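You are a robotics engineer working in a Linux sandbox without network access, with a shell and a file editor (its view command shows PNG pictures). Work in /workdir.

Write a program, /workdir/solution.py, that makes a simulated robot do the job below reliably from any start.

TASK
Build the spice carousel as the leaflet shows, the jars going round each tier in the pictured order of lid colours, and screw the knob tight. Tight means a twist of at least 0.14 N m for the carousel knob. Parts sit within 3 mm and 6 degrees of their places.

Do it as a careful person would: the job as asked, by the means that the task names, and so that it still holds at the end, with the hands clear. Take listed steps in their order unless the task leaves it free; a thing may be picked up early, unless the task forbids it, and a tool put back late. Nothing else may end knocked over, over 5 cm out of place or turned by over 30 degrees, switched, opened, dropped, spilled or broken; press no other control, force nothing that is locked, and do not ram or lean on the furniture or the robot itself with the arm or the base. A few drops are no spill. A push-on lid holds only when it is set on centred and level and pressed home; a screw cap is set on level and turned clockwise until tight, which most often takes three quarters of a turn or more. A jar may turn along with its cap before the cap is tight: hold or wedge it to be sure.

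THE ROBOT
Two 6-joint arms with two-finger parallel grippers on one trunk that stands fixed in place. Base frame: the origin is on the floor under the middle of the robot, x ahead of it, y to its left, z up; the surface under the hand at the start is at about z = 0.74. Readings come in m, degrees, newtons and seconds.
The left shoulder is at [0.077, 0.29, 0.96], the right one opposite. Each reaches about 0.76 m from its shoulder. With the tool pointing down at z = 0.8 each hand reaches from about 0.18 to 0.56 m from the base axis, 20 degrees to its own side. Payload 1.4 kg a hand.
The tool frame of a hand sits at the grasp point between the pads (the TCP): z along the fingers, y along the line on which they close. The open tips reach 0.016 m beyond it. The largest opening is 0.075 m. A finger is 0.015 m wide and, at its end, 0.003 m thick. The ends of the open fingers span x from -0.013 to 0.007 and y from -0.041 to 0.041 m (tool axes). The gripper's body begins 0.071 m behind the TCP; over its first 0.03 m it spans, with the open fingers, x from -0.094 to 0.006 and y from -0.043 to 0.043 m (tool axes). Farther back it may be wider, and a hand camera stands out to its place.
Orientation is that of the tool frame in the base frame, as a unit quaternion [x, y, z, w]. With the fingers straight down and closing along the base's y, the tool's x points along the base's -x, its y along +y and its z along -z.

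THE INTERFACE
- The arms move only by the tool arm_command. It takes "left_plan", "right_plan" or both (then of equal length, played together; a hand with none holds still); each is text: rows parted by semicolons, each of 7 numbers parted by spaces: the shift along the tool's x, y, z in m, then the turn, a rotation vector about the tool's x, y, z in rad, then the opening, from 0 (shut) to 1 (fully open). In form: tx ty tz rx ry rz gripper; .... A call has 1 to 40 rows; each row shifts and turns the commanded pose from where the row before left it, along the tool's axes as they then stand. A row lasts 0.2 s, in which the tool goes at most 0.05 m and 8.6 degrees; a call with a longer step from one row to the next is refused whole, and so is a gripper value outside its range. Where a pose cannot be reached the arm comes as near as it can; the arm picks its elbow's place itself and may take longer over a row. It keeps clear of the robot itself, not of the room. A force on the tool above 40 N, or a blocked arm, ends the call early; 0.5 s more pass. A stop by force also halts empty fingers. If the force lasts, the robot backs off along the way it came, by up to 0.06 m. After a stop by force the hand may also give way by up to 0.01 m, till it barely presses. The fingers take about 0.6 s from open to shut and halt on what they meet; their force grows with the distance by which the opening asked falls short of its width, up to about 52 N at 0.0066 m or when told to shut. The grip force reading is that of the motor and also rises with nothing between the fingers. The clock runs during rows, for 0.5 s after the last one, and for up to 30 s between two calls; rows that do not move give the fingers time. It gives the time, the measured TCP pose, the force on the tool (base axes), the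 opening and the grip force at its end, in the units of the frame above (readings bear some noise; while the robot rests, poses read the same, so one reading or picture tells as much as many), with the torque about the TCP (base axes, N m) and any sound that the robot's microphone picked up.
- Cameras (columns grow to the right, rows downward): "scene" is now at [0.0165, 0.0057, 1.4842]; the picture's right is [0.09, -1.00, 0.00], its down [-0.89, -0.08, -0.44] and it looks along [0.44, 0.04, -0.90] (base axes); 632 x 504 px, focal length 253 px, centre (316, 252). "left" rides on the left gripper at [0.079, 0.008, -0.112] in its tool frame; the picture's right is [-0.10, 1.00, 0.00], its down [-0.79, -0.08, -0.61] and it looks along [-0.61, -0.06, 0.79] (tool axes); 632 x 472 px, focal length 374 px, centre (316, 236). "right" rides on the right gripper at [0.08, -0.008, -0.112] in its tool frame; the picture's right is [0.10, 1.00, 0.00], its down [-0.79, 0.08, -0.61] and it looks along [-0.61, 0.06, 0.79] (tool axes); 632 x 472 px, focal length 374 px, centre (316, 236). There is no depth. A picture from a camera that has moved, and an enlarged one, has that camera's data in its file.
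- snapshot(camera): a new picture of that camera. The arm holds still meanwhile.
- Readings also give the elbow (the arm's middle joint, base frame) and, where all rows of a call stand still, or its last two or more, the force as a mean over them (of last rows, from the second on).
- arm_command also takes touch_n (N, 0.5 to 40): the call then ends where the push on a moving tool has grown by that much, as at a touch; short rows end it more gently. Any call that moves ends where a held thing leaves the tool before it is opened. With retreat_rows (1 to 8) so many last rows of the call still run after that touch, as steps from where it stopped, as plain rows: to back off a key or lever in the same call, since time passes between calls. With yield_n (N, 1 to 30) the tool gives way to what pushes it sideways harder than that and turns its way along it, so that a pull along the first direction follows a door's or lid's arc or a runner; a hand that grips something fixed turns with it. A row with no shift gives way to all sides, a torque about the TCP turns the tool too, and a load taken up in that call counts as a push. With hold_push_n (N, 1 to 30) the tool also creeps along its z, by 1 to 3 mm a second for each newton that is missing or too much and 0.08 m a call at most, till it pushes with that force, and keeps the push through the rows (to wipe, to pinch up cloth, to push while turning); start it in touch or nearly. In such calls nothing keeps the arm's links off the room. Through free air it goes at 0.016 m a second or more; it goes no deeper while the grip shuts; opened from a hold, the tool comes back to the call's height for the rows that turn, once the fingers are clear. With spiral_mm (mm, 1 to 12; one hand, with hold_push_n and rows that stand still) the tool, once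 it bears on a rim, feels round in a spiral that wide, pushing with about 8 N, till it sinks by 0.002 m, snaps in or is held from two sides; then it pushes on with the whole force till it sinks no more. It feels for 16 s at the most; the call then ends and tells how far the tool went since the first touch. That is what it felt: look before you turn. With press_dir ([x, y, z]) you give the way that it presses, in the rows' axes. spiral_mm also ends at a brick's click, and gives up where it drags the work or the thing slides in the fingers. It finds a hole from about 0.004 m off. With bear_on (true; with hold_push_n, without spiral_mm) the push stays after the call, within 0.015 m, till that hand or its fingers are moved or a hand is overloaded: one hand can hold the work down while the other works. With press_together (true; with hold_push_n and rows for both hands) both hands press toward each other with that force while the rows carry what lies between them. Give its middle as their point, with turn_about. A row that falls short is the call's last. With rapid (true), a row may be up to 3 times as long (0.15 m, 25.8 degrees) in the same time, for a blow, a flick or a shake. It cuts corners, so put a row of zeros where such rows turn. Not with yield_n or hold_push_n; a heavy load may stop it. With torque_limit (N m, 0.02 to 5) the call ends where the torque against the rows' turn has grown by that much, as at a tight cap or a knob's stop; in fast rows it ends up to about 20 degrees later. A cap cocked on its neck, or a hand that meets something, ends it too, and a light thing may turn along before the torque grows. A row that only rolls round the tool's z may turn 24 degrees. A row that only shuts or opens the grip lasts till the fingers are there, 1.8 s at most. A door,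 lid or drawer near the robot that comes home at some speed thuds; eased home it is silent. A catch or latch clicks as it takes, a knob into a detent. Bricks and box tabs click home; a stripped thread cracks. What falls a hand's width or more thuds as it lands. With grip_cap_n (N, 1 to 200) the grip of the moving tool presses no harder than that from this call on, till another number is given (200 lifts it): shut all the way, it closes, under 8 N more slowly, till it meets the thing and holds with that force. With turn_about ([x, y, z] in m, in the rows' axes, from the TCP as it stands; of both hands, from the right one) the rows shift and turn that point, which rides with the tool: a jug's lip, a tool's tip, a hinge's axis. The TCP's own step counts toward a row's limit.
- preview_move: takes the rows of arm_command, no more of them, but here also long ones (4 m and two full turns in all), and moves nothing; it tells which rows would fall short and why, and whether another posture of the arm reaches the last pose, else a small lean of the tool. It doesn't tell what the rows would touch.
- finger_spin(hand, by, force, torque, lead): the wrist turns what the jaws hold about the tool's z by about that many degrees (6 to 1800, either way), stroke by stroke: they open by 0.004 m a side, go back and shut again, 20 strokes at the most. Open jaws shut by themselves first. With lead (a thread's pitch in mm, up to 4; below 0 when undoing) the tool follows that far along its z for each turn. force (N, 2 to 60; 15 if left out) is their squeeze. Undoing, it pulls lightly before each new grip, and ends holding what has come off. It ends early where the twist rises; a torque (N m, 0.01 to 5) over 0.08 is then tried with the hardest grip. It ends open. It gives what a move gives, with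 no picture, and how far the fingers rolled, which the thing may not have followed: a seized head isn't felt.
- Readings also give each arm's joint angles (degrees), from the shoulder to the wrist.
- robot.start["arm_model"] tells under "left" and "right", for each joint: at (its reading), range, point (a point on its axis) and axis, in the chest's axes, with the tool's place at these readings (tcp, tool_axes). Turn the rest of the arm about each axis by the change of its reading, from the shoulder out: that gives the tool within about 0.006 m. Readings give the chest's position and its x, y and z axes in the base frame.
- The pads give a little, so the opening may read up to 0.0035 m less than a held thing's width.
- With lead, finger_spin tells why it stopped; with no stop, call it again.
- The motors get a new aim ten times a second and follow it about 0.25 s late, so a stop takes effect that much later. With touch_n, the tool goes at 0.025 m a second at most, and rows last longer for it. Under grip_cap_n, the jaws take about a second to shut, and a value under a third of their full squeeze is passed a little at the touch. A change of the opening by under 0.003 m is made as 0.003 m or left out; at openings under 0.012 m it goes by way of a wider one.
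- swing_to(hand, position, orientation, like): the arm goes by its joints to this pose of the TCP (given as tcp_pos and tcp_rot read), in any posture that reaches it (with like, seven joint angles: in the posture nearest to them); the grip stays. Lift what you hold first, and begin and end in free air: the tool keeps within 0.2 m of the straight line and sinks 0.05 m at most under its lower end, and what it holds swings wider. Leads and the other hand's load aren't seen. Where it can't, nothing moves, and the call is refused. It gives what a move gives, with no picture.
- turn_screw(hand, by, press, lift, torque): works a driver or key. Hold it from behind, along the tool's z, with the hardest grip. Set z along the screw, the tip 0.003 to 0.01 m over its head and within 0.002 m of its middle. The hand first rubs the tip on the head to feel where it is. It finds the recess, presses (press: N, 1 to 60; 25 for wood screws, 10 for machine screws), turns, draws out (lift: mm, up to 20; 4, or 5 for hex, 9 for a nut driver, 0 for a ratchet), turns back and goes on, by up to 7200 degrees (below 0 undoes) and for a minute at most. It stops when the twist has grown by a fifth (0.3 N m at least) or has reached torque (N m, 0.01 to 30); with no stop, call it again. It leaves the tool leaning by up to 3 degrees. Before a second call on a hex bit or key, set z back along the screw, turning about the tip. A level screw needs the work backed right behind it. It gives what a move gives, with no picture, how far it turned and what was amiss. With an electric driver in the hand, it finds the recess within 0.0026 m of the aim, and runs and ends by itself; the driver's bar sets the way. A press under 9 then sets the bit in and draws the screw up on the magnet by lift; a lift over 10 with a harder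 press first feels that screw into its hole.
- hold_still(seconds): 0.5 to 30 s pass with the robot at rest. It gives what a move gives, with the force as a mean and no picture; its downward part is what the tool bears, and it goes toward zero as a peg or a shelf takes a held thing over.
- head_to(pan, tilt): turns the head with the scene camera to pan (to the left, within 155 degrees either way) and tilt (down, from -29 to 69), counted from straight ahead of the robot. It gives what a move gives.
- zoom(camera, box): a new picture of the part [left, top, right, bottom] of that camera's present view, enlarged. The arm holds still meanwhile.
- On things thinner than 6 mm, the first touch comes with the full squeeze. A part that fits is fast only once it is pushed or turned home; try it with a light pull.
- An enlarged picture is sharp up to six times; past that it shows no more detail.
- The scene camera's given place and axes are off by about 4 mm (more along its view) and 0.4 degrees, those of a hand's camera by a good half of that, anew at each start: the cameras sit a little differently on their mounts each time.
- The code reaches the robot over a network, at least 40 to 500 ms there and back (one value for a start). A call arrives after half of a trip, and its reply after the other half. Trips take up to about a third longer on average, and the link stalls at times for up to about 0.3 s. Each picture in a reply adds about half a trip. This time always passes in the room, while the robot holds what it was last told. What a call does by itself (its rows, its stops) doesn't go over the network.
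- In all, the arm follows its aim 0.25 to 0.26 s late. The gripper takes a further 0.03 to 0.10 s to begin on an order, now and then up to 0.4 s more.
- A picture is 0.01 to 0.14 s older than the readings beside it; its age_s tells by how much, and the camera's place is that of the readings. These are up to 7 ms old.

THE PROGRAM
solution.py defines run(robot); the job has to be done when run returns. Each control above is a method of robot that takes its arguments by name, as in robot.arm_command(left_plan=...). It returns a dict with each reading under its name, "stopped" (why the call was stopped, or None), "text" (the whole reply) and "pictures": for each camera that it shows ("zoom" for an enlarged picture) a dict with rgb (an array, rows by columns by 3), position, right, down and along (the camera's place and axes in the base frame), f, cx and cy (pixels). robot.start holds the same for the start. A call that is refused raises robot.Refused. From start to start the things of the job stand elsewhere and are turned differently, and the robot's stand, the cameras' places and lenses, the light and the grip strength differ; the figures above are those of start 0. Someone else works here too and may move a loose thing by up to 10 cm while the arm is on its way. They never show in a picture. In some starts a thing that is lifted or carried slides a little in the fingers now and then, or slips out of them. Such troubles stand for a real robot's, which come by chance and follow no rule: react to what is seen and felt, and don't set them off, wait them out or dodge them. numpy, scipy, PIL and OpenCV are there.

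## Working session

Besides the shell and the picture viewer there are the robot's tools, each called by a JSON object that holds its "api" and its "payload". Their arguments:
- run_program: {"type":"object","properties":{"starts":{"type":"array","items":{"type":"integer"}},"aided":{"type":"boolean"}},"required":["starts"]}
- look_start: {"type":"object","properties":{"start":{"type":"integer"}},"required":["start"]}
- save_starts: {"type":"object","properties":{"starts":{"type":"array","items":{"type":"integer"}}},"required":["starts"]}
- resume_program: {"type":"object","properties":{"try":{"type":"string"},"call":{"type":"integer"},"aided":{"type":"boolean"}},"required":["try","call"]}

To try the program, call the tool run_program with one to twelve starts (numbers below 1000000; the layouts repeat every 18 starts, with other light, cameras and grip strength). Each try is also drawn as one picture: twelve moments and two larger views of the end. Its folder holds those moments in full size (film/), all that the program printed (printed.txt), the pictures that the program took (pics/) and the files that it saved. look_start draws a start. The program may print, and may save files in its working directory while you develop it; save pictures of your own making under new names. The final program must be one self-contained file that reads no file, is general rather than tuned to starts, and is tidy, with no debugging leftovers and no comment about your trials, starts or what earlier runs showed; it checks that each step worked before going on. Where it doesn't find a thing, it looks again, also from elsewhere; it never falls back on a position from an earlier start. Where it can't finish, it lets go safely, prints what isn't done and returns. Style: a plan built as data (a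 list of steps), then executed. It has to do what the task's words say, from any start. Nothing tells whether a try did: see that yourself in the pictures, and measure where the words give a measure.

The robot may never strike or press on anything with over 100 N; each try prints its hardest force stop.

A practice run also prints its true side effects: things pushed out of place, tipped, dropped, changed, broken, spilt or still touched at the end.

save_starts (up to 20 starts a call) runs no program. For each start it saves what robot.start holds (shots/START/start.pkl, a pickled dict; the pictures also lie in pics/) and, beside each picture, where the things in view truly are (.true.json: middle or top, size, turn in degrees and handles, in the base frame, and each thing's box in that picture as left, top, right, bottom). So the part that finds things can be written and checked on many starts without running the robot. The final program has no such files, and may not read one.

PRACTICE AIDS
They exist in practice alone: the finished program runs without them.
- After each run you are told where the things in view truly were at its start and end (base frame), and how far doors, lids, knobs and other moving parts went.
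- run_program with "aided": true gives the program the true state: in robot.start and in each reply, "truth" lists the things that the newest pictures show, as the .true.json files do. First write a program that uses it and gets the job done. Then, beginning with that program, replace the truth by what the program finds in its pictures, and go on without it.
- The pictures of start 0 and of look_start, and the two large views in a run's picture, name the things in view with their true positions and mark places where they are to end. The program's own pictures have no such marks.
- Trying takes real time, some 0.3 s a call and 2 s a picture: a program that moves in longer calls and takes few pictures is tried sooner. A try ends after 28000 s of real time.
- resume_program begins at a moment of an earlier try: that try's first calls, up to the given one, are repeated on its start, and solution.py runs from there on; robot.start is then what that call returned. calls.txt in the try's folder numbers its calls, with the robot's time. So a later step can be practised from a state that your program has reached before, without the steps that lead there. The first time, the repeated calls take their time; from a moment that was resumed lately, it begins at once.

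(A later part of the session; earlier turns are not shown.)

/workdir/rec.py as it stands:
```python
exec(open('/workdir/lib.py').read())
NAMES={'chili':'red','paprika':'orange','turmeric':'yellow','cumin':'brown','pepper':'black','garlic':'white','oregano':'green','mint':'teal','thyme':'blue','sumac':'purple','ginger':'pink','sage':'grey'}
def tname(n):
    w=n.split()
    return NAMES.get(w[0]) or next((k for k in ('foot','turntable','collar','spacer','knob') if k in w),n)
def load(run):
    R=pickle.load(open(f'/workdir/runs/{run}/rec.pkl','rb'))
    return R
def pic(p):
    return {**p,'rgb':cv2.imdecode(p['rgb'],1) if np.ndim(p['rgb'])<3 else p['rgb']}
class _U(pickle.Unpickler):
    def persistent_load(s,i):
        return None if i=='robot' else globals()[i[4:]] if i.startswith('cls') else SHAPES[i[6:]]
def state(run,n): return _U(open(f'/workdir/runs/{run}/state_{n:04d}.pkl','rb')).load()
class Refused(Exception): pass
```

```bash
cd /workdir && cat prog/00_head.py prog/50_planning.py prog/60_arm.py
```

```text
"""Build the spice carousel of the leaflet.

The scene camera finds the parts. Each later picture refines one joint estimate of the parts'
poses, the cameras' mounts and the arms' own errors, by fitting the parts' outlines to its edges.
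Every grip is chosen against a model of all that stands around, and every step is looked at
before the next one begins. Lengths are in metres and angles in radians, unless noted.
"""
from collections import namedtuple
from functools import partial
from itertools import islice

import cv2
import numpy as np
from scipy.linalg import block_diag
from scipy.ndimage import maximum_filter
from scipy.optimize import linear_sum_assignment
from scipy.spatial import ConvexHull
from scipy.spatial.transform import Rotation

# The jars are named by their lids, and go round each tier clockwise as seen from above.
LOWER = ("white", "black", "brown", "yellow", "orange", "red")
UPPER = ("grey", "pink", "purple", "blue", "teal", "green")

PLAN = [
    ("take_stock", "parts"),
    ("make_room", "carousel"),
    ("thread", "collar"),
    ("thread", "turntable"),
    *[("load", lid) for lid in LOWER],
    ("inspect", "lower tier"),
    ("thread", "spacer"),
    ("thread", "turntable"),
    ("thread", "collar"),
    ("thread", "knob"),
    ("tighten", "knob"),
    *[("load", lid) for lid in UPPER],
    ("inspect", "upper tier"),
]

# ---------------------------------------------------------------------------- planning

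class Trouble(Exception):
    """A step did not go as it should."""


class Tight(Trouble):
    """A turn has met the torque that was to end it; its argument is the clockwise torque that remains."""


LIMIT_SLACK = 4 * DEG
TILTS = np.arange(-35, 66, 5) * DEG
HEADINGS = np.arange(0, 360, 10) * DEG
LIFTS = np.array([0, 30, 60, 90]) * MM
SPARE = 8 * MM  # room beside a part for each finger as it comes
LOOSE = 4 * MM  # the same as it lets go

# One way for a hand to be at a part: the tool's pose, and how high and which way it can rise from there.
Stance = namedtuple("Stance", "cost tool lift slanted")
NO_STANCE = Stance(np.inf, None, 0, False)


def grips(shape, frame):
    """Ways to take a part that stands or lies at a pose: a cost, and tool poses that all hold it alike."""
    if frame[2, 2] > 0.7:
        for tips, tilt in grid(shape.tips, TILTS):
            tool = tool_turn(0, tilt) @ pose(-PAD)
            tool = raised(tool, tips - carry(tool, FINGER[0])[:, 2].min())
            yield (tilt - 12 * DEG) ** 2 + (tips < shape.tips[0]), frame @ pose(turn=outer(HEADINGS, Z)) @ tool
        return
    holds = [(rank, quarter, band[:2].mean()) for rank, band in enumerate(shape.bands) for quarter in (0, 2)]
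    holds += [(1, quarter, shape.height / 2) for quarter in (1, 3) if 30 * MM < shape.height < 60 * MM]
    for rank, quarter, level in holds:
        between = carry(frame, outer([level], Z))[0]
        for tilt, lean in grid(np.arange(-45, 46, 5), (0,) if quarter % 2 else (0, -20, 20)) * DEG:
            tool = tool_turn(bearing(frame[:, 2]) + quarter * np.pi / 2, tilt)
            tool = pose(between, lean * frame[:3, 2]) @ tool @ pose(-PAD)
            finger = FINGER[0] + (shape.width(inverse(tool) @ frame) / 2 + SPARE) * Y
            lowest = carry(tool, np.vstack([finger, finger * (1, -1, 1)]))[:, 2].min()
            short = max(0, TABLE + 2.5 * MM - lowest) / -tool[2, 2]
            yield 0.3 * tilt**2 + 2 * abs(lean) + rank + (short / (5 * MM)) ** 2, (tool @ pose(-short * Z))[None]


def parting(shape, held):
    """The opening at which the fingers let go of a held part and can rise past it."""
    return max(shape.width(held), shape.grip) + 2 * LOOSE


def holding_tools(held, place, headings=HEADINGS, lean=0):
    """The tool's poses, for some headings, that have a held part at a place, leaning by an angle."""
    down = tool_turn(0, 0)
    axis = (down @ held)[:3, 2]
    side = np.cross(axis, Z)
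    righting = pose(turn=side / (norm(side) + 1e-12) * (np.arccos(axis[2].clip(-1, 1)) - lean))
    tools = pose(turn=outer(headings, Z)) @ righting @ down
    return pose(place - place_of(tools @ held)) @ tools


def heading_of(tool):
    return bearing(tool[:, 1]) - np.pi / 2


class Room:
    """What one arm has to keep clear of, and the search for poses and paths that do."""

    def __init__(self, world, hand, opening, load=None, but=(), extra=()):
        self.world, self.hand = world, hand
        self.skin = self.gripper = hand.skin(opening)
        if load:
            self.skin = np.vstack([self.skin, carry(load.local(), load.shape.skin)])
        self.rods = np.vstack([world.rods(but=[load, *but]).rows, PLINTHS.rows, *extra])
        self.blocks = [PLATE, *world.leaflet]

    def distance(self, points):
        """From each point to the nearest thing but the table, up to 0.1 m."""
        ends, reach = self.rods[:, :6].reshape(-1, 2, 3), self.rods[:, 6:] + 0.1
        near = ((ends.min(1) - reach < points.max(0)) & (ends.max(1) + reach > points.min(0))).all(1)
        gaps = [solid.distance(points) for solid in [Rods(self.rods[near]), *self.blocks]]
        right, left = self.world.sides
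        return np.min(gaps + [points[:, 1] - right, left - points[:, 1]], 0).clip(max=0.1)

    def clearance(self, joints, at_table=False):
        """The room around the arm and under the hand; at the table the fingertips do not count for that."""
        frames = self.hand.frames(joints)
        skin, places = carry(frames[6], self.skin), place_of(frames)
        limbs = np.vstack([np.linspace(places[2], places[3], 5), np.linspace(places[3], places[4], 3)])
        around = min(self.distance(skin).min(), self.distance(limbs).min() - 0.06,
                     self.hand.keep_out(joints, self.gripper)[0] + 3 * MM)
        return around, skin[self.skin[:, 2] < (-40 * MM if at_table else 1), 2].min() - TABLE

    def stance(self, tools, lifts=LIFTS, needed=2, slanted=False):
        """The best of some tool poses, each reached down through the first lifts at least."""
        joints = self.hand.solve(raised(tools[:, None], lifts, slanted))
        slacks = np.minimum.accumulate(slack(joints), 1)
        costs = np.exp(-slacks / (6 * DEG)) + 0.15 * np.arange(len(lifts))[::-1] + 0.05 * joints[:, :1, 5] ** 2
        costs += self.world.random.uniform(0, self.world.unrest, (len(tools), 1))
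        costs[~(slacks > LIMIT_SLACK)] = costs[:, :needed - 1] = np.inf
        best = NO_STANCE
        for i in np.argsort(costs.min(1)):
            gap, crowding = np.inf, 0
            for k, posture in enumerate(joints[i]):
                if costs[i, k:].min() + crowding >= best.cost:
                    break
                gap = min(gap, *self.clearance(posture, at_table=True))
                crowding = 4 * np.exp(-gap / (5 * MM)) if gap > 2 * MM else np.inf
                if costs[i, k] + crowding < best.cost:
                    best = Stance(costs[i, k] + crowding, tools[i], lifts[k], slanted)
        return best

    def path(self, goal):
        """Postures from here to a goal: the straight way in the joints, bulged as little as will do.

        If it can, the hand passes above the height of the loose parts, as these may be moved meanwhile.
        """
        shares = (1 - np.cos(np.linspace(0, np.pi, 41))) / 2
        straight = self.hand.joints + outer(shares, goal - self.hand.joints)
        ends = np.array([self.clearance(joints) for joints in straight[[0, -1]]]) - 3 * MM
        bulges = self.world.random.normal((0, -12, -6, 0, 0, 0), (10, 14, 16, 10, 5, 5), (200, 6)) * DEG
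        bulges[:, 3] -= bulges[:, 1] + bulges[:, 2]
        bulges = np.vstack([np.zeros(6), bulges[np.argsort(norm(bulges, axis=1))]])
        order = np.argsort(np.arange(len(shares)) % 5 != 2, kind="stable")
        for margins, slopes in (((25, 85), (0.2, 0.5)), ((15, 75), (0.1, 0.3)), ((10, 15), (0.05, 0.1))):
            for bulge in bulges:
                path = straight + outer(np.sqrt(np.sin(np.pi * shares).clip(0)), bulge)
                path[1:-1] = path[1:-1].clip(LOWEST + LIMIT_SLACK, HIGHEST - LIMIT_SLACK)
                places = place_of(self.hand.frames(path)[:, 6])
                away = norm(places[:, None] - places[[0, -1]], axis=2)
                wanted = np.minimum((ends + outer(away, slopes)).min(1), np.array(margins) * MM)
                if all((self.clearance(path[i]) > wanted[i]).all() for i in order):
                    return path
        raise Trouble("there is no clear way for the arm")

# ---------------------------------------------------------------------------- moving an arm

def posture_read(hand, reply):
    """The joints from a reply, their coarse angles refined by the tool's pose."""
    swing, shoulder, _, elbow, pitch, bend, roll = reply[f"{hand.side}_joint angles"]
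    sign = hand.sign
    joints = np.array([-sign * swing, shoulder, elbow - 90, pitch - 90, sign * (bend - 90), sign * roll]) * DEG
    tool = pose(reply[f"{hand.side}_tcp_pos"], Rotation.from_quat(reply[f"{hand.side}_tcp_rot"]).as_rotvec())
    frames = chain(hand.base, joints)
    miss = np.r_[place_of(tool) - place_of(frames[6]), turn_of(tool @ inverse(frames[6]))]
    weight = 0.04 * DEG / spread(0.1, 0.05)
    slopes = joint_twists(frames, place_of(tool)) * weight[:, None]
    return joints + np.linalg.solve(slopes.T @ slopes + np.eye(6), slopes.T @ (miss * weight))


class Arm(Hand):
    """Moves an arm whose joints stick until the aim leads them by their friction band."""

    BAND = np.array([0.5, 0.35, 0.5, 0.85, 0.75, 0.87]) * DEG
    BAND_GROWTH = np.array([0, 0.125, 0.11, 0.35, 1, 0]) * DEG  # for each N m that the joint bears
    SOFTNESS = np.repeat([0.72, 5.7], 3) * DEG  # for each N m
    SHAKE = np.array([1, 1, -1, 1, 1, 1])  # with these signs a shake moves the fingertips least

    def __init__(self, robot, world, side):
        super().__init__(world.belief, side)
        self.robot, self.world = robot, world
        self.load = None  # the part in the hand
        self.way_out = None  # among the parts: the height that the tool has to rise to first, and whether slanted
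        self.friction = np.ones(6)  # of this arm, relative to the usual
        self.bias, self.asked = np.zeros(6), FULL_OPENING
        self.read(robot.start)
        self.aim = self.joints
        mount = inverse(chain(self.base, self.joints)[6]) @ camera_pose(robot.start["pictures"][side])
        self.camera = Body(world.belief, self, mount, spread(2, 0.2))
        self.parked = np.array([50 * self.sign, -12, 12, -8, 0, 0]) * DEG

    def read(self, reply):
        self.joints, self.opening = posture_read(self, reply), reply[f"{self.side}_width"]
        self.belief.forget(self.play, self.PLAY)

    def band(self, joints):
        return self.friction * (self.BAND + self.BAND_GROWTH * abs(gravity_torques(chain(self.base, joints))))

    def droop(self, joints):
        """How far beyond their aim the joints come to rest under the arm's and the load's weight."""
        frames, weight = chain(self.base, joints), self.load.shape.weight if self.load else 0
        lift = joint_twists(frames, place_of(frames[..., 6:, :, :]))[..., 2, :]
        return self.bias + self.SOFTNESS * (0.04 * gravity_torques(frames) - weight * lift)

    def anchor(self, joints):
        """Give the motors an absolute aim, close to where they are, for the rows to count from."""
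        self.aim = self.allowed(joints)
        tool = chain(self.base, self.aim)[6]
        turn = Rotation.from_matrix(tool[:3, :3]).as_quat()
        try:
            self.read(self.robot.swing_to(hand=self.side, position=place_of(tool).tolist(), orientation=turn.tolist()))
        except self.robot.Refused:
            pass

    def allowed(self, aim):
        """The nearest aim that the controller follows without falling short."""
        gap, way = self.keep_out(aim, self.skin(max(self.opening, self.asked)))
        shifted = solve_joints(self.base, pose(-gap * way) @ chain(self.base, aim)[6]) if gap < 0 else aim
        return np.clip(aim if np.isnan(shifted).any() else shifted, LOWEST + DEG / 2, HIGHEST - DEG / 2)

    def send(self, aims, **options):
        """Play one row for each aim, or more where a row would be too long."""
        longest = spread(48, 8.3)[2:4] * (2.9 if options.get("rapid") else 1)
        rows = []
        for aim in map(self.allowed, aims):
            for count in range(2, 99):
                tools = chain(self.base, np.linspace(self.aim, aim, count))[:, 6]
                steps = inverse(tools[:-1]) @ tools[1:]
                steps = np.c_[place_of(steps), turn_of(steps)]
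                if (norm(steps.reshape(-1, 2, 3), axis=2) < longest).all():
                    break
            rows += [" ".join(f"{x:.7f}" for x in (*step, self.asked / FULL_OPENING)) for step in steps]
            self.aim = aim
        for first in range(0, len(rows), 40):
            try:
                reply = self.robot.arm_command(**{f"{self.side}_plan": ";".join(rows[first:first + 40])}, **options)
                self.read(reply)
                stop = reply["stopped"] or "out of reach" in reply["text"] and "out of reach"
            except self.robot.Refused as refusal:
                stop = str(refusal)
            if stop:
                self.anchor(self.joints)
                if "torque grew" in stop:
                    raise Tight(-reply[f"{self.side}_torque"][2])
                raise Trouble(f"the {self.side} arm was stopped: {stop}")

    def follow(self, path, pace, free=True, **options):
        """Go through postures at a pace (m for each row), each joint led by its friction band."""
        places = place_of(chain(self.base, path)[:, 6])
        steps = np.maximum(norm(np.diff(places, axis=0), axis=1), 0.25 * abs(np.diff(path, axis=0)).max(1))
        way = np.r_[0, np.cumsum(steps + 1e-9)]
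        marks = way[-1] * (1 - np.cos(np.linspace(0, np.pi, 3 + int(way[-1] / pace)))) / 2
        postures = np.column_stack([np.interp(marks, way, angles) for angles in path.T])
        reached, lead, aims = path[0].copy(), np.zeros(6), postures - self.droop(postures)
        for i in range(1, len(postures)):
            ahead = postures[min(i + 1, len(postures) - 1)]
            moving = abs(ahead - reached) > 0.15 * DEG
            lead[moving], reached[moving] = np.sign(ahead - reached)[moving], postures[i, moving]
            aims[i] += lead * self.band(postures[i])
        self.send([*aims[1:], aims[-1], aims[-1], path[-1] - self.droop(path[-1])], **options)
        if free:
            sure = lead * (path[-1] - postures[len(postures) // 2]) > 1.5 * DEG
            lag = lead * (path[-1] - self.joints) / self.band(path[-1])
            self.friction = (self.friction * (1 + 0.15 * sure * lag.clip(-1, 1))).clip(0.5, 1.8)

    def travel(self, goal):
        """Go to a posture by a way that is clear."""
        path = Room(self.world, self, max(self.opening, self.asked), self.load).path(goal)
        self.bias = np.zeros(6)
        self.belief.loosen(self.offsets, self.PLAY / 3)
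        self.follow(path, 0.03)
        self.anchor(self.aim)

    def posture(self, tool):
        joints = self.solve(tool)
        if np.min(slack(joints)) < DEG:
            raise Trouble("a pose is out of reach")
        return joints

    def glide(self, tool, pace=0.012, free=True):
        """Take the tool along a straight line."""
        here = self.pose()
        twist = np.r_[place_of(tool) - place_of(here), turn_of(tool @ inverse(here))]
        path = self.posture(twisted(here, outer(np.linspace(0, 1, 12)[1:], twist)))
        self.follow(np.vstack([self.joints, path]), pace, free)

    def dive(self, tool, slanted=False):
        """Go down among the parts."""
        self.way_out = self.pose()[2, 3], slanted
        self.glide(tool)

    def rise(self):
        """Come up from among the parts."""
        if self.way_out:
            here, (height, slanted) = self.pose(), self.way_out
            tools = raised(here, np.linspace(0, max(0, height - here[2, 3]), 9), slanted)
            reached = np.cumprod(slack(self.solve(tools)) > 1.5 * DEG).sum()
            if reached > 1:
                self.glide(tools[reached - 1])
            self.way_out = None

    def settle(self, tool, rows=16, free=True):
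        """Come to a pose close by, under a fading shake of the aim that undoes the friction."""
        if free:
            self.anchor(self.aim)
        goal = self.posture(tool)
        band, droop = self.band(goal), self.droop(goal)
        centres = goal + outer(np.linspace(1, -1, rows).clip(0), self.joints - goal) * (not free)
        shake = np.linspace(1.55, 0.7, rows) * np.resize([1, 1, -1, -1], rows)
        self.send([*(centres - droop + outer(shake, self.SHAKE * band)), goal - droop], rapid=True)
        if free:
            self.bias = (self.bias + 0.5 * (self.joints - goal)).clip(-band / 3, band / 3)

    def open(self, width):
        self.asked = min(width, FULL_OPENING)
        self.send([self.aim] * 3)

    def shut(self, force):
        self.asked = 0
        self.send([self.aim] * 5, grip_cap_n=force)
```

```bash
cd /workdir && cat prog/10_geometry.py | sed -n 1,149p | grep -n "def raised" -A12; cat t65.py; cat t74.py; cat dev/x9.py; cat build.sh; ls runs | tail -5; ls runs/027* | head -30
```

```text
41:def raised(frame, height, slanted=False):
42-    """A frame moved up by a height: straight, or slanted along its own z."""
43-    way = frame[..., :3, 2] / frame[..., 2:3, 2] if slanted else Z
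44-    return pose(np.asarray(height)[..., None] * way) @ frame
45-
46-
47-def bearing(vector):
48-    return np.arctan2(vector[..., 1], vector[..., 0])
49-
50-
51-def wrapped(angle, lowest):
52-    return (angle - lowest) % (2 * np.pi) + lowest
53-
# a part lies where it fell when its turn comes
__name__='x';exec(open('t17.py').read())
def trial(k,step,seed):
    job=play(k,0,step,False);w=job.world;R=np.random.default_rng(seed+k*7+step);action,name=PLAN[step];p=job.part(name);at=place_of(p.pose())*(1,1,0)+TABLE*Z
    for _ in range(99):
        p.attach(None,pose(at+np.r_[R.normal(0,.035,2),0],R.uniform(0,7)*Z)@p.shape.lying(),ON_TABLE)
        if w.rods(but=[p]).distance(p.rods().skin()).min()>.002 and p.middle()[0,0]>.22: break
    LOG.clear();S['name']=name;t=time.time();was=p.middle()[0,:2];job.part=lambda n,f=job.part:p if n==name else f(n)
    try: job.do(action,name);res='ok'
    except Trouble as e: res='FAILED'
    print(k,name,res,was,'%.0fs'%(time.time()-t),', '.join(LOG[:7]),flush=True)
step=int(sys.argv[1])
for k in map(int,sys.argv[2:]): trial(k,step,0)
exec(open('rec.py').read())
def strokes(run):
    R=load(run);prev=None;rows=[];yaw=None
    for n,name,k,r in R:
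        for t in r.get('truth') or []:
            if tname(t['name'])=='knob':
                if rows and rows[-1]['adv'] is None and yaw is not None: rows[-1]['adv']=(yaw-t['yaw']+60)%360-60;rows[-1]['z']=t['centre'][2]
                yaw=t['yaw']
        if 'torque_limit' in k:
            h='left' if 'left_plan' in k else 'right'
            f=lambda r:Rotation.from_quat(r[h+'_tcp_rot'])
            d=(f(r)*f(prev).inv()).as_rotvec()/DEG;s=r['stopped']
            rows.append(dict(n=n,h=h[0],turn=-d[2],T0=-prev[h+'_torque'][2],T=-r[h+'_torque'][2],row=int(s.split()[3]) if s else 0,adv=None,z=None,tilt=np.arccos(-f(r).as_matrix()[2,2])/DEG))
        if 'left_tcp_rot' in r: prev=r
    return rows
if __name__=='__main__':
  for run in sys.argv[1:]:
    rows=strokes(run)
    if not rows: continue
    tot=sum(r['adv'] if r['adv'] is not None else r['turn'] for r in rows)
    print(run[-2:],rows[0]['h'],'tilt %.0f'%rows[0]['tilt'],len(rows),'strokes %.2f turns, false %d:'%(tot/360,sum(r['row']>0 for r in rows[:-7])),' | '.join('r%d t%.0f a%s T%.2f'%(r['row'],r['turn'],'?' if r['adv'] is None else '%.0f'%r['adv'],r['T']) for r in rows[-7:]))
def experiment(robot):
    R=np.random.default_rng(int(abs(robot.start['left_tcp_pos'][0])*1e4)+int(abs(robot.start['right_tcp_pos'][1])*1e4))
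    plain=Job.take;done=set()
    def take(job,part,arm,stance):
        if part in done or R.random()>.22: return plain(job,part,arm,stance)
        done.add(part);job.grasp(part,arm,stance)
        h=min(R.uniform(.04,.08),stance.lift);tool=raised(arm.pose(),h,stance.slanted)
        arm.glide(tool)
        if part.name!='turntable' and part.upright() and R.random()<.7:
            try: arm.glide(tool@pose(turn=R.choice([-1,1])*22*DEG*Y))
            except Trouble: pass
        arm.open(part.width()+14*MM)
        raise Trouble('FORCED DROP of %s from %.0f mm'%(part.name,h/MM))
    Job.take=take
    _real_run(robot)
#!/bin/bash
# build.sh [final | experiment-file]
cd /workdir
if [ "$1" = final ]; then cat prog/[0-8]*.py > solution.py; else cat prog/[0-8]*.py dev/spy.py $1 > solution.py; fi
python3 -m py_compile solution.py
027_start107
027_start108
027_start109
027_start110
027_start117
runs/027_start100:
calls.txt
film
film.png
pics
printed.txt
solution.py

runs/027_start101:
calls.txt
film
film.png
pics
printed.txt
solution.py

runs/027_start102:
calls.txt
film
film.png
pics
printed.txt
solution.py

runs/027_start103:
calls.txt
film
film.png
pics
printed.txt
```

```bash
cd /workdir && sed -n 1,209p prog/20_shapes.py
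```

```text
# ---------------------------------------------------------------------------- the parts

TABLE = 0.74
RINGS = 57 * MM * circle(6) * (1, -1, 1)  # a turntable's jar rings, clockwise from above
RING_FLOOR, RING_DEPTH = 5.5 * MM, 12 * MM
POST_TOP, FOOT_TOP = 187 * MM, 18 * MM
THREAD_START, PITCH = 181 * MM, 1.25 * MM  # where the knob rests before it is turned

# Colours are relative to the table's, which evens out light and camera.
LIDS = {
    "white": (1.2, 1.24, 1.3), "black": (0.28, 0.27, 0.28), "brown": (0.65, 0.42, 0.32),
    "yellow": (1.2, 1.1, 0.22), "orange": (1.22, 0.71, 0.24), "red": (0.93, 0.26, 0.25),
    "grey": (0.8, 0.84, 0.93), "pink": (1.2, 0.8, 1.0), "purple": (0.61, 0.37, 0.88),
    "blue": (0.3, 0.51, 1.04), "teal": (0.23, 0.87, 0.92), "green": (0.35, 0.78, 0.38),
}
SPICES = {
    "white": (0.85, 0.79, 0.65), "black": (0.29, 0.26, 0.23), "brown": (0.54, 0.39, 0.19),
    "yellow": (0.83, 0.61, 0.16), "orange": (0.7, 0.3, 0.19), "red": (0.47, 0.19, 0.16),
    "grey": (0.48, 0.49, 0.36), "pink": (0.76, 0.64, 0.36), "purple": (0.3, 0.17, 0.17),
    "blue": (0.44, 0.45, 0.31), "teal": (0.3, 0.39, 0.23), "green": (0.38, 0.4, 0.22),
}
BRASS, OAK, WALNUT, IRON = (0.9, 0.66, 0.18), (0.75, 0.56, 0.3), (0.4, 0.27, 0.22), (0.25, 0.25, 0.26)
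COLOURS = {"foot": [IRON], "turntable": [OAK], "collar": [BRASS], "spacer": [IRON], "knob": [WALNUT, BRASS],
           **{lid: [LIDS[lid], SPICES[lid]] for lid in LIDS}}  # of the top, and of the lower flank

Profile = namedtuple("Profile", "points creases axis_at")


def profile(points, creases=(), axis_at=(0, 0, 0)):
    """A turned surface from (radius, height) in mm; creases are corners that show from any side."""
    return Profile(np.array(points) * MM, creases, np.array(axis_at))


def rod(radius, bottom, top, axis_at=(0, 0, 0)):
    return np.r_[axis_at + bottom * MM * Z, axis_at + top * MM * Z, radius * MM]


class Shape:
    """A kind of part, standing on its origin; its measures are given in mm.

    face: height, an inner and the outer radius of the disc by which it is spotted from above
    grip: its width where it is held; tips: how far above its underside the fingers may end; weight: in N
    bands: bottom, top and radius of the stretches of its flank that have the part's colours
    """

    def __init__(self, profiles, rods, face, grip=0, tips=(), weight=0.4, bands=()):
        self.profiles, self.rods, self.weight = profiles, Rods(rods), weight
        self.face, self.grip, self.tips, self.bands = (np.array(x) * MM for x in (face, grip, tips, bands))
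        self.skin = self.rods.skin()
        self.height = max(part.points[:, 1].max() for part in profiles)
        self.radius = max(part.points[:, 0].max() for part in profiles)
        self.middle = outer([self.height / 2], Z)

    def width(self, held):
        """How far it keeps the fingers apart at a pose in the tool's frame."""
        if abs(held[1, 2]) > 0.7:
            return self.height
        level = carry(inverse(held), PAD[None])[0, 2]
        return 2 * self.bands[-1, 2] if len(self.bands) and level < self.height / 3 else self.grip

    def lying(self):
        """Its pose on its side about its middle, with the top towards +x."""
        (top, _, wide), (_, _, narrow) = self.bands[[0, -1]]
        return pose(narrow * Z - self.height / 2 * X, np.arccos((wide - narrow) / top) * Y)

    def outline(self, eye, step):
        """Points and tangents of the edges that it shows to an eye, all in its own frame."""
        points, tangents = [], []
        for corners, creases, axis_at in self.profiles:
            view = eye - axis_at
            runs = np.diff(corners, axis=0)
            level = runs[:, 1] * corners[:-1, 0] + runs[:, 0] * (view[2] - corners[:-1, 1])
            for i in range(1, len(runs)):
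                radius, height = corners[i]
                around = circle(4 + int(2 * np.pi * radius / step))
                before, after = (runs[j, 1] * (around @ view) > level[j] for j in (i - 1, i))
                convex = runs[i - 1, 0] * runs[i, 1] > runs[i - 1, 1] * runs[i, 0]
                around = around[before | after if i in creases else (before != after) & convex]
                points.append(axis_at + radius * around + height * Z)
                tangents.append(np.cross(Z, around))
            away = norm(view[:2])
            for j in np.flatnonzero(abs(level) < runs[:, 1] * away):
                count = round(norm(runs[j]) * away / norm(view) / step)
                radius, height = (corners[j] + outer((np.arange(count) + 0.5) / max(count, 1), runs[j])).T
                for sign in (1, -1):
                    angle = bearing(view) + sign * np.arccos(level[j] / (runs[j, 1] * away))
                    out = np.cos(angle) * X + np.sin(angle) * Y
                    points.append(axis_at + outer(radius, out) + outer(height, Z))
                    tangents.append(np.tile((runs[j, 0] * out + runs[j, 1] * Z) / norm(runs[j]), (count, 1)))
        return np.vstack(points), np.vstack(tangents)


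SHAPES = {
    "jar": Shape(
        [profile([(0, 0), (17, 0), (19, 1.5), (19, 49), (17.5, 52), (19.6, 52), (19.6, 66.8), (18.4, 68), (0, 68)])],
        [rod(18.5, 1, 49), rod(19.1, 52.5, 67)], face=(68, 15, 19.5), grip=39.2, tips=(42, 18), weight=0.95,
        bands=[(54, 64, 19.6), (5, 43, 19)]),
    "collar": Shape(
        [profile([(5.5, 0), (13.1, 0), (13.8, 0.7), (13.8, 11.3), (13.1, 12), (6.7, 12), (5.5, 10.8), (5.5, 0)])],
        [rod(13.3, 0.5, 10.3)], face=(12, 10, 13.8), grip=27.6, tips=(2.5,), bands=[(2, 10, 13.8)]),
    "spacer": Shape(
        [profile([(5.4, 0), (10.5, 0), (11.9, 1.2), (11.9, 48.8), (10.5, 50), (6.7, 50), (5.4, 48.8), (5.4, 0)])],
        [rod(11.4, 1, 48.3)], face=(50, 9, 11.9), grip=23.8, tips=(30, 10), bands=[(4, 46, 11.9)]),
    "foot": Shape(
        [profile([(0, 0), (74, 0), (75.7, 2.8), (75.7, 8), (74.7, 9), (5, 9)]),
         profile([(5, 18), (5, 170), (4, 171), (4, 186), (3, 187), (0, 187)])],
        [rod(74.7, 2, 8.5), rod(14, 8.5, 17), rod(4.6, 17, 170), rod(3.5, 170, 186.4)], face=(9, 68, 75.7)),
    "turntable": Shape(
        [profile([(5.5, 0), (84.3, 0), (85, 0.7), (85, 4.6), (84.3, 5.3), (14, 5.3)]),
         profile([(14, 5.3), (14, 39.5), (13.5, 40), (5.5, 40), (5.5, 5.3)], creases=(3,))]
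        + [profile([(24.8, 16), (24.8, 17.6), (20.8, 17), (20.8, 16)], (1, 2), ring) for ring in RINGS],
        [rod(84.2, 0.5, 4.8), rod(13.5, 5, 39.3)] + [rod(24.3, 5, 16.4, ring) for ring in RINGS],
        face=(5, 79, 85), grip=28, tips=(20,), weight=1.7),
    "knob": Shape(
        [profile([(0, 0), (11.2, 0), (11.8, 0.6), (11.8, 16), (8.9, 22.5), (8.7, 29), (16.3, 35.5),
                  (16.3, 51.5), (14.8, 54.5), (9, 57.3), (0, 58)], creases=(3,))],
        [rod(11.3, 0.5, 15.5), rod(8.2, 15.5, 36), rod(15.8, 36, 51.5), rod(12, 51.5, 55.5)],
        face=(56, 10, 16.3), grip=32.6, tips=(33,), bands=[(36, 50, 16.3), (3, 13, 11.8)]),
}

# The leaflet's board about the middle of its lower edge, and some of its drawings (y, z, colour).
LEAN = pose(turn=30.7 * DEG * Y)
LEAFLET = Block.around(np.vstack([carry(LEAN, grid((0, 0.01), (-0.215, 0.215), (0, 0.303))),
                                  grid((0.17,), (-0.215, 0.215), (0,))]))
DRAWINGS = [(0.154, 0.207, IRON), (0.052, 0.2, (0.75, 0.75, 0.78)), (-0.05, 0.222, OAK),
            (-0.126, 0.068, LIDS["purple"]), (-0.146, 0.056, LIDS["blue"]), (-0.146, 0.033, LIDS["teal"]),
            (-0.126, 0.022, LIDS["green"]), (-0.106, 0.033, LIDS["grey"]), (-0.106, 0.056, LIDS["pink"])]


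# ---------------------------------------------------------------------------- the robot

SIDES = {"left": 1, "right": -1}
LINKS = np.array([(0, 0, 0), (0.02, 0, 0), (0, 0, 0.264), (0.245, 0, 0.06), (0, 0, -0.074), (0, 0, 0)])
AXES = np.array([Z, Y, Y, Y, X, Z])
FLANGE = pose((-0.044, 0, -0.1663), np.pi * Y)
LOWEST = np.array([-148, -88, -64, -178, -88, -118]) * DEG  # the elbow is kept from stretching fully
HIGHEST = np.array([148, 118, 85, -2, 88, 118]) * DEG
MASSES = np.array([0, 1.2, 1.0, 0.8, 0, 0.9])
MASS_CENTRES = np.array([(0, 0, 0), (0, 0, 0.13), (0.12, 0, 0.03), (0, 0, -0.04), (0, 0, 0), (0, 0, -0.06)])
LIMBS = ((1, 2, 0.05), (2, 3, 0.055), (3, 4, 0.06))  # from joint, to joint, radius
FULL_OPENING = 75 * MM
ROOM = 0.57  # how far the arms may go to either side, unless parts stand farther out
PLATE = Block.around(grid((-0.12, 0.164), (-0.43, 0.43), (0.79, 0.862)))
PLATE_EDGE = np.array([[(0.1626, -0.25, 0.86), (0.1626, 0.25, 0.86)]])
PLINTHS = Rods([(0.06, y, 0.85, 0.06, y, 1.0, 0.06) for y in (-0.3, 0.3)] + [(-0.03, 0, 0.85, -0.03, 0, 1.5, 0.045)])

# Corners of the right gripper's convex pieces in the tool frame, shut.
PAD = 8 * MM * Z  # the point between the pads that goes on a part's axis
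FINGER = [np.vstack([grid((-9, 7), (0, 3), (16,)), grid((-47, 7), (0, 22), (-48,))]) * MM,
          np.vstack([grid((-47, 7), (0, 22), (-48,)), grid((-94, 7), (0, 26), (-60, -72))]) * MM]
FINGER_EDGES = np.array([[(6.9, 2.6, 12), (6.9, 6.1, -8)], [(6.9, 7.4, -14), (6.9, 20, -44)],
                         [(-18.2, 0.3, 0), (-48.1, 1.7, -36)]]) * MM
PALM = [grid((-94, 7), (-43, 43), (-63, -101)) * MM, grid((-76, -12), (-32, 32), (-101, -170)) * MM]
CAMERA = [grid((70, 100), (-21, 6), (-108, -135)) * MM, grid((-12, 70), (-16, 10), (-116, -128)) * MM]


def chain(base, joints):
    """The frames of the six joints and of the tool."""
    frames = [base]
    for link, axis, angle in zip(LINKS, AXES, np.moveaxis(joints, -1, 0)):
        frames.append(frames[-1] @ pose(link, outer(angle, axis)))
    return np.stack(frames[1:] + [frames[-1] @ FLANGE], -3)


def joint_axes(frames):
    return np.einsum("...jab,jb->...ja", frames[..., :6, :3, :3], AXES)


def joint_twists(frames, point):
    """How the tool moves with each joint, as columns (velocity at a point, turn)."""
    axes = joint_axes(frames)
    return np.concatenate([np.cross(axes, point - place_of(frames[..., :6, :, :])), axes], -1).swapaxes(-1, -2)


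def gravity_torques(frames):
    centres = carry(frames[..., :6, :, :], MASS_CENTRES[:, None])[..., 0, :]
    beyond = np.triu(np.ones((6, 6))) * MASSES
    moments = beyond @ centres - beyond.sum(1)[:, None] * place_of(frames[..., :6, :, :])
    return (np.cross(moments, -9.8 * Z) * joint_axes(frames)).sum(-1)


def solve_joints(base, tool):
    """The joints that put the tool at a pose; NaN where it is out of reach."""
    wrist = inverse(base) @ tool @ inverse(FLANGE)
    x, y, z = np.moveaxis(place_of(wrist), -1, 0)
    swing = np.arctan2(y, x)
    local = pose(turn=outer(-swing, Z)) @ wrist
    pitch = np.arctan2(local[..., 0, 2], local[..., 2, 2])
    out = np.hypot(x, y) - LINKS[1, 0] - LINKS[4, 2] * np.sin(pitch)
    up = z - LINKS[4, 2] * np.cos(pitch)
    upper, fore = norm(LINKS[2:4], axis=1)
    cosine = (out**2 + up**2 - upper**2 - fore**2) / (2 * upper * fore)
    bend = np.arccos(np.where(abs(cosine) < 1, cosine, np.nan))
    shoulder = np.arctan2(out, up) - np.arctan2(fore * np.sin(bend), upper + fore * cosine)
    elbow = bend - np.arctan2(LINKS[3, 0], LINKS[3, 2])
    return np.stack([swing, shoulder, elbow, pitch - shoulder - elbow, -np.arcsin(local[..., 1, 2]),
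                     np.arctan2(local[..., 1, 0], local[..., 1, 1])], -1)


def slack(joints):
    """How far the nearest joint is from its limit; negative where there is no such posture."""
    return np.nan_to_num(np.minimum(joints - LOWEST, HIGHEST - joints), nan=-1).min(-1)


def tool_turn(heading, tilt):
    """The tool pointing down, its camera behind it as seen along the heading, then tilted ahead."""
    return pose(turn=outer(heading, Z)) @ pose(turn=outer(np.pi - tilt, Y))
```

```bash
cd /workdir && cat runs/027_start108/printed.txt | head -30; cat t17.py; ls runs/027_start108/film runs/027_start108/pics | tail -20; wc -l runs/027_start108/calls.txt; tail -5 runs/027_start108/calls.txt | cut -c1-200
```

```text
thread knob: the left arm was stopped: stopped in row 3 (left hand): the held thing left the tool; the commanded pose is now the measured one
thread knob: there is no grip on the knob part
thread knob: there is no grip on the knob part
thread knob: there is no grip on the knob part
thread knob: there is no grip on the knob part
thread knob: there is no grip on the knob part
thread knob: there is no grip on the knob part
thread knob: there is no grip on the knob part
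Giving up: 8 attempts failed
Not done: thread knob; tighten knob; load grey; load pink; load purple; load blue; load teal; load green; inspect upper tier
exec(open('rec.py').read())
L=pickle.load(open('layouts.pkl','rb'))
class FakeRobot: Refused=KeyError;start=pickle.load(open('shots/0/start.pkl','rb'))
def make(k,seed=0):
    job=Job(FakeRobot);w=job.world;R=w.random=np.random.default_rng(seed*100+k);w.leaflet=[Block(L[k]['leaflet'])]
    F=[T for n,T in L[k]['parts']];names=[n for n,T in L[k]['parts']]
    lay=[carry(T,SHAPES['knob'].middle)[0]*(1,1,0)+TABLE*Z if n=='knob' else place_of(T) for n,T in zip(names,F)]
    small=[i for i,n in enumerate(names) if n not in('foot','turntable')]
    for _ in range(999):
        perm=dict(zip(small,R.permutation(small) if seed>=100 else small))
        for i,(p,n) in enumerate(zip(w.parts,names)):
            assert p.name==n
            turn=R.uniform(0,7) if seed>=100 else bearing(F[i][:,2] if n=='knob' else F[i][:,0])
            p.attach(None,pose(lay[perm.get(i,i)],turn*Z)@(p.shape.lying() if n=='knob' else pose()),ON_TABLE);p.known=True
        kn=job.part('knob')
        if seed<100 or w.rods(but=[kn]).distance(kn.rods().skin()).min()>.015: break
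    for a in job.arms:
        a.joints=a.parked
        if seed: w.belief.mean[a.offsets]=R.normal(0,a.OFFSETS*(.4,.4,.4,1,.8,1));w.belief.mean[a.stand[:2]]=R.normal(0,.005,2)+(4.5*MM*w.belief.mean[a.offsets[3]]/DEG,0)
    places=np.array(lay);tk=w.rods().skin()[:,1];w.sides=min(tk.min()-.06,-ROOM),max(tk.max()+.06,ROOM)
    job.spots=grid(np.arange(max(.26,places[:,0].min()), places[:, 0].max(), 0.03),np.arange(places[:, 1].min(), places[:, 1].max(), 0.03), (TABLE,))
    return job
LOG=[]
def go(a,goal):
    t=time.time();path=Room(a.world,a,max(a.opening,a.asked),a.load).path(goal);a.joints=goal
    if time.time()-t>3: LOG.append('path %.0fs'%(time.time()-t))
Arm.travel=go
def _follow(a,path,*x,**k):
    if k.get('torque_limit'):
        kn=S['job'].stack[-1];LOG.append('%s stroke %d slack %.0f tilt %.0f'%(a.side[0],len(path)*10-10,slack(path).min()/DEG,np.arcsin(-a.pose()[2,0])/DEG)) if not S.get('t') and (len(path)<13 or slack(path).min()<8*DEG) else 0
        S['t']=1;kn.rest=pose(.172*Z);raise Tight(1)
    a.joints=path[-1]
Arm.follow=_follow
_sp=Job.spin
def sp(j,t,a): LOG.append("spin %.0f"%(a/DEG));_sp(j,t,a)
Job.spin=sp
Arm.settle=lambda a,tool,*x,**k:setattr(a,'joints',a.posture(tool))
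def _open(a,w): a.asked=a.opening=w
Arm.open=_open
def _close(j,a,p,w): a.asked=0;a.opening=w
Job.close_on=_close
Arm.shut=Arm.anchor=lambda *a:0
Job.look=lambda j,a,seek=False:{p:1 for p in j.world.parts}
Job.close_up=lambda *a:None
Job.survey=lambda *a:{}
World.check=lambda w,*a:{p:1 for p in w.parts}
S={};_t=Job.grasp
def tk(j,p,a,st):
    if st.cost>float(os.environ.get('TH',2.2)) or p.name!=S['name']: LOG.append('%s %s %.1f t%.0f h%.0f l%.0f'%(p.name,a.side[0],st.cost,np.arcsin(-st.tool[2,0])/DEG,heading_of(st.tool)/DEG,st.lift/MM))
    _t(j,p,a,st)
Job.grasp=tk
_p=Job.put_down
def pd(j,a,*x):
    p=a.load;_p(j,a,*x);LOG.append('put %s %s'%('standing' if p.upright() else 'lying',place_of(p.pose())[:2].round(2)))
Job.put_down=pd
ATTEMPTS=3
_pr=print
def print(*a,**k): _pr(*a,**k) if k else LOG.append(a[0].split(': ',1)[-1])
def play(k,seed,upto=99,show=True):
    S.clear();job=S['job']=make(k,seed);t0=time.time();out=[]
    for action,name in PLAN[:upto]:
        LOG.clear();S['name']=name;t=time.time();was=place_of(job.part(name).pose())[:2] if action in('thread','load') else ''
        try: job.do(action,name)
        except Trouble as e: out.append('FAILED %s %s %s'%(name,was,LOG[:5]));break
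        if LOG or time.time()-t>15: out.append('%s %s %.0fs: '%(name,was,time.time()-t)+', '.join(LOG))
    if show: print(k,seed,'%.0fs'%(time.time()-t0),*out,sep=' | ',flush=True)
    return job
if __name__=='__main__':
  for seed in map(int,sys.argv[1].split(',')):
    for k in map(int,sys.argv[2:]): play(k,seed)
393_zoom.json
393_zoom.png
394_zoom.json
394_zoom.png
395_zoom.json
395_zoom.png
396_zoom.json
396_zoom.png
397_zoom.json
397_zoom.png
398_zoom.json
398_zoom.png
399_zoom.json
399_zoom.png
400_zoom.json
400_zoom.png
401_zoom.json
401_zoom.png
402_zoom.json
402_zoom.png
360 runs/027_start108/calls.txt
356 724.2 s zoom
357 724.5 s zoom
358 724.8 s zoom
359 725.1 s zoom
360 725.4 s zoom
```

```bash
cd /workdir && cat prog/30_world.py
```

```text
# ---------------------------------------------------------------------------- what is believed

def spread(shift, turn):
    """Standard deviations of a pose from mm and degrees, each one number or three."""
    return np.r_[np.broadcast_to(shift, 3) * MM, np.broadcast_to(turn, 3) * DEG]


class Belief:
    """A Kalman filter over the errors of all poses."""

    def __init__(self):
        self.mean, self.cov = np.zeros(0), np.zeros((0, 0))

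    def add(self, deviations):
        slots = len(self.mean) + np.arange(len(deviations))
        self.mean = np.r_[self.mean, 0 * deviations]
        self.cov = block_diag(self.cov, np.diag(deviations**2))
        return slots

    def forget(self, slots, deviations):
        self.mean[slots] = self.cov[slots] = self.cov[:, slots] = 0
        self.loosen(slots, deviations)

    def loosen(self, slots, deviations):
        self.cov[slots, slots] += deviations**2

    def pin(self, slots):
        """Take some states as they stand for true from now on."""
        self.update(np.eye(len(self.mean))[slots], np.eye(len(slots)) * 1e12, np.zeros(len(slots)))

    def update(self, motion, weight, pull, share=1):
        """Take in a measurement of motion @ state, in information form; only a share of it lessens the doubt."""
        mixed = self.cov @ motion.T
        self.mean = self.mean + mixed @ np.linalg.solve(np.eye(6) + weight @ motion @ mixed, pull)
        cov = self.cov - mixed @ np.linalg.solve(np.eye(6) + share * weight @ motion @ mixed, share * weight @ mixed.T)
        self.cov = (cov + cov.T) / 2


class Body:
    """Something with an uncertain pose on its parent; without a parent, in the base frame."""

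    def __init__(self, belief, parent, local, deviations):
        self.belief, self.parent, self.rest = belief, parent, local
        self.slots = belief.add(deviations)

    def attach(self, parent, local, deviations):
        self.parent, self.rest = parent, local
        self.belief.forget(self.slots, deviations)

    def loosen(self, deviations):
        self.belief.loosen(self.slots, deviations)

    def local(self):
        return twisted(self.rest, self.belief.mean[self.slots])

    def pose(self):
        return self.parent.pose() @ self.local() if self.parent else self.local()

    def motion(self):
        """How it moves with each state, as columns (velocity at the base's origin, turn)."""
        columns = self.parent.motion() if self.parent else np.zeros((6, len(self.belief.mean)))
        axes = self.parent.pose()[:3, :3] if self.parent else np.eye(3)
        columns[:3, self.slots[:3]] = columns[3:, self.slots[3:]] = axes
        columns[:3, self.slots[3:]] = np.cross(place_of(self.pose()), axes.T).T
        return columns


def motion_at(point, columns):
    """The same columns with the velocity taken at a point."""
    return np.vstack([columns[:3] + np.cross(columns[3:].T, point).T, columns[3:]])


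ON_TABLE = spread((20, 20, 0.1), (0.02, 0.02, 20))


class Part(Body):
    """A part of the carousel; it is known once a picture has shown where it is."""

    def __init__(self, belief, name):
        super().__init__(belief, None, pose(), ON_TABLE)
        self.name, self.known = name, False
        self.apt_to_lie = name == "knob"  # the others stand until they have been handled
        self.shape = SHAPES["jar" if name in LIDS else name]
        self.colours, self.size = np.array(COLOURS[name]), self.shape.radius
        self.shades = (1, 0.7, 0.5, 0.35) if name == "collar" else (1,)  # brass mirrors what is dark around it

    def rods(self):
        return self.shape.rods.moved(self.pose())

    def middle(self):
        return carry(self.pose(), self.shape.middle)

    def width(self):
        """How far it keeps the fingers apart that hold it."""
        return self.shape.width(self.local())

    def upright(self):
        return self.pose()[2, 2] > 0.7

    def outline(self, view, frame):
        """Points and tangents of the edges that a view would show of the part at a pose."""
        eye = place_of(inverse(frame) @ view.frame)
        points, tangents = self.shape.outline(eye, max(4 * norm(eye) / view.focal, 1.5 * MM))
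        shown = view.shows(carry(frame, points), self)
        shown[shown] = ~self.shape.rods.hides(points[shown], eye, 0)
        return carry(frame, points[shown]), tangents[shown] @ frame[:3, :3].T


class Marks(Body):
    """Straight edges of the robot itself, which tell how a camera sits."""

    def __init__(self, belief, parent, lines):
        middle = lines.mean((0, 1))
        super().__init__(belief, parent, pose(middle), np.zeros(6))
        self.size = abs(lines - middle).max()
        self.points = np.linspace(lines[:, 0], lines[:, 1], 20).reshape(-1, 3) - middle
        self.tangents = np.tile(lines[:, 1] - lines[:, 0], (20, 1))

    def outline(self, view, frame):
        return carry(frame, self.points), self.tangents @ frame[:3, :3].T


class Hand:
    """An arm's true posture: its motors' readings plus offsets, sag under load and play.

    Its stand is a little off, too, which tells less and less as the arm stretches.
    """

    STAND = spread((14, 9, 3), 0.7)
    OFFSETS = np.array([1, 1, 1, 2.5, 2, 3]) * DEG
    SAG = np.array([0, 0.05, 0.07, 0.4, 0.5, 0]) * DEG  # for each N m
    PLAY = np.array([0.12, 0.06, 0.06, 0.1, 0.12, 0.12]) * DEG
    STAND_LIMIT = 7.7 * DEG  # the most that the stand's error amounts to in any joint

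    def __init__(self, belief, side):
        self.belief, self.side, self.sign = belief, side, SIDES[side]
        self.base = pose((0.06, 0.3 * self.sign, 0.96))
        self.slots = belief.add(np.r_[self.STAND, self.OFFSETS, self.SAG, self.PLAY])
        self.stand, self.offsets, _, self.play = np.split(self.slots, 4)
        self.joints, self.opening = np.zeros(6), FULL_OPENING
        edges = FINGER_EDGES + FULL_OPENING / 2 * Y
        self.fingers = Marks(belief, self, np.vstack([edges, edges * (1, -1, 1)]))
        pieces = [(corners * (1, side, 1), side) for corners in FINGER for side in (1, -1)]
        pieces += [(corners * (1, -self.sign, 1), 0) for corners in PALM + CAMERA]
        self.pieces = [(Block.around(corners), hull_skin(corners), side) for corners, side in pieces]
        self.latest = (None, None)

    def unlearn(self):
        self.belief.loosen(self.slots, np.r_[self.STAND, self.OFFSETS, self.SAG, self.PLAY] / 4)

    def errors(self, joints, change=0):
        """The true base at some readings, and what has to be added to these."""
        stand, offsets, sag, play = np.split(self.belief.mean[self.slots] + change, 4, -1)
        offsets = offsets + play + sag * gravity_torques(chain(self.base, joints))
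        slopes = joint_twists(chain(self.base, joints + offsets), place_of(self.base))
        amount = abs(inverse(slopes) @ stand[..., None]).max(-2)
        return twisted(self.base, stand / np.maximum(amount / self.STAND_LIMIT, 1)), offsets

    def frames(self, joints, change=0):
        base, offsets = self.errors(joints, change)
        return chain(base, joints + offsets)

    def solve(self, tool):
        """The readings at which the tool truly is at a pose; NaN where it is out of reach."""
        mean = self.belief.mean
        joints = solve_joints(twisted(self.base, mean[self.stand]), tool) - mean[self.offsets]
        for _ in range(3):
            base, offsets = self.errors(np.nan_to_num(joints))
            joints = np.where(np.isnan(joints), np.nan, solve_joints(base, tool) - offsets)
        return joints

    def tools(self):
        """The tool's pose, and then the same with each of the arm's errors changed a little."""
        key = np.r_[self.joints, self.belief.mean[self.slots]].tobytes()
        if key != self.latest[0]:
            self.latest = key, self.frames(self.joints, 1e-6 * np.eye(25, 24, -1))[:, 6]
        return self.latest[1]

    def pose(self):
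        return self.tools()[0]

    def motion(self):
        columns, steps = np.zeros((6, len(self.belief.mean))), self.tools()[1:] @ inverse(self.pose())
        columns[:, self.slots] = np.c_[place_of(steps), turn_of(steps)].T / 1e-6
        return columns

    def blocks(self):
        """The gripper's pieces where they are now; the last two are the camera and its stalk."""
        tool = self.pose()
        return [block.moved(tool @ pose(side * self.opening / 2 * Y)) for block, _, side in self.pieces]

    def limbs(self):
        places = place_of(self.frames(self.joints))
        return Rods([np.r_[places[a], places[b], radius] for a, b, radius in LIMBS])

    def skin(self, opening):
        """Points on the gripper, with the fingers at one opening or at each of several."""
        return np.vstack([points + shift * Y for _, points, side in self.pieces
                          for shift in np.unique(side * np.asarray(opening) / 2)])

    def keep_out(self, joints, skin):
        """How far the gripper is from the zone round the plate that the controller shuns, and which way is out."""
        points = carry(chain(self.base, joints)[6], skin)
        margins = np.interp(skin[:, 2:], np.array([-80, -72, -45, -30]) * MM, np.array([3, 10, 10, 7]) * MM)
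        heights = points @ PLATE.planes[:, :3].T + PLATE.planes[:, 3] - margins
        nearest = heights[heights.max(1).argmin()]
        return nearest.max(), PLATE.planes[nearest.argmax(), :3]
```

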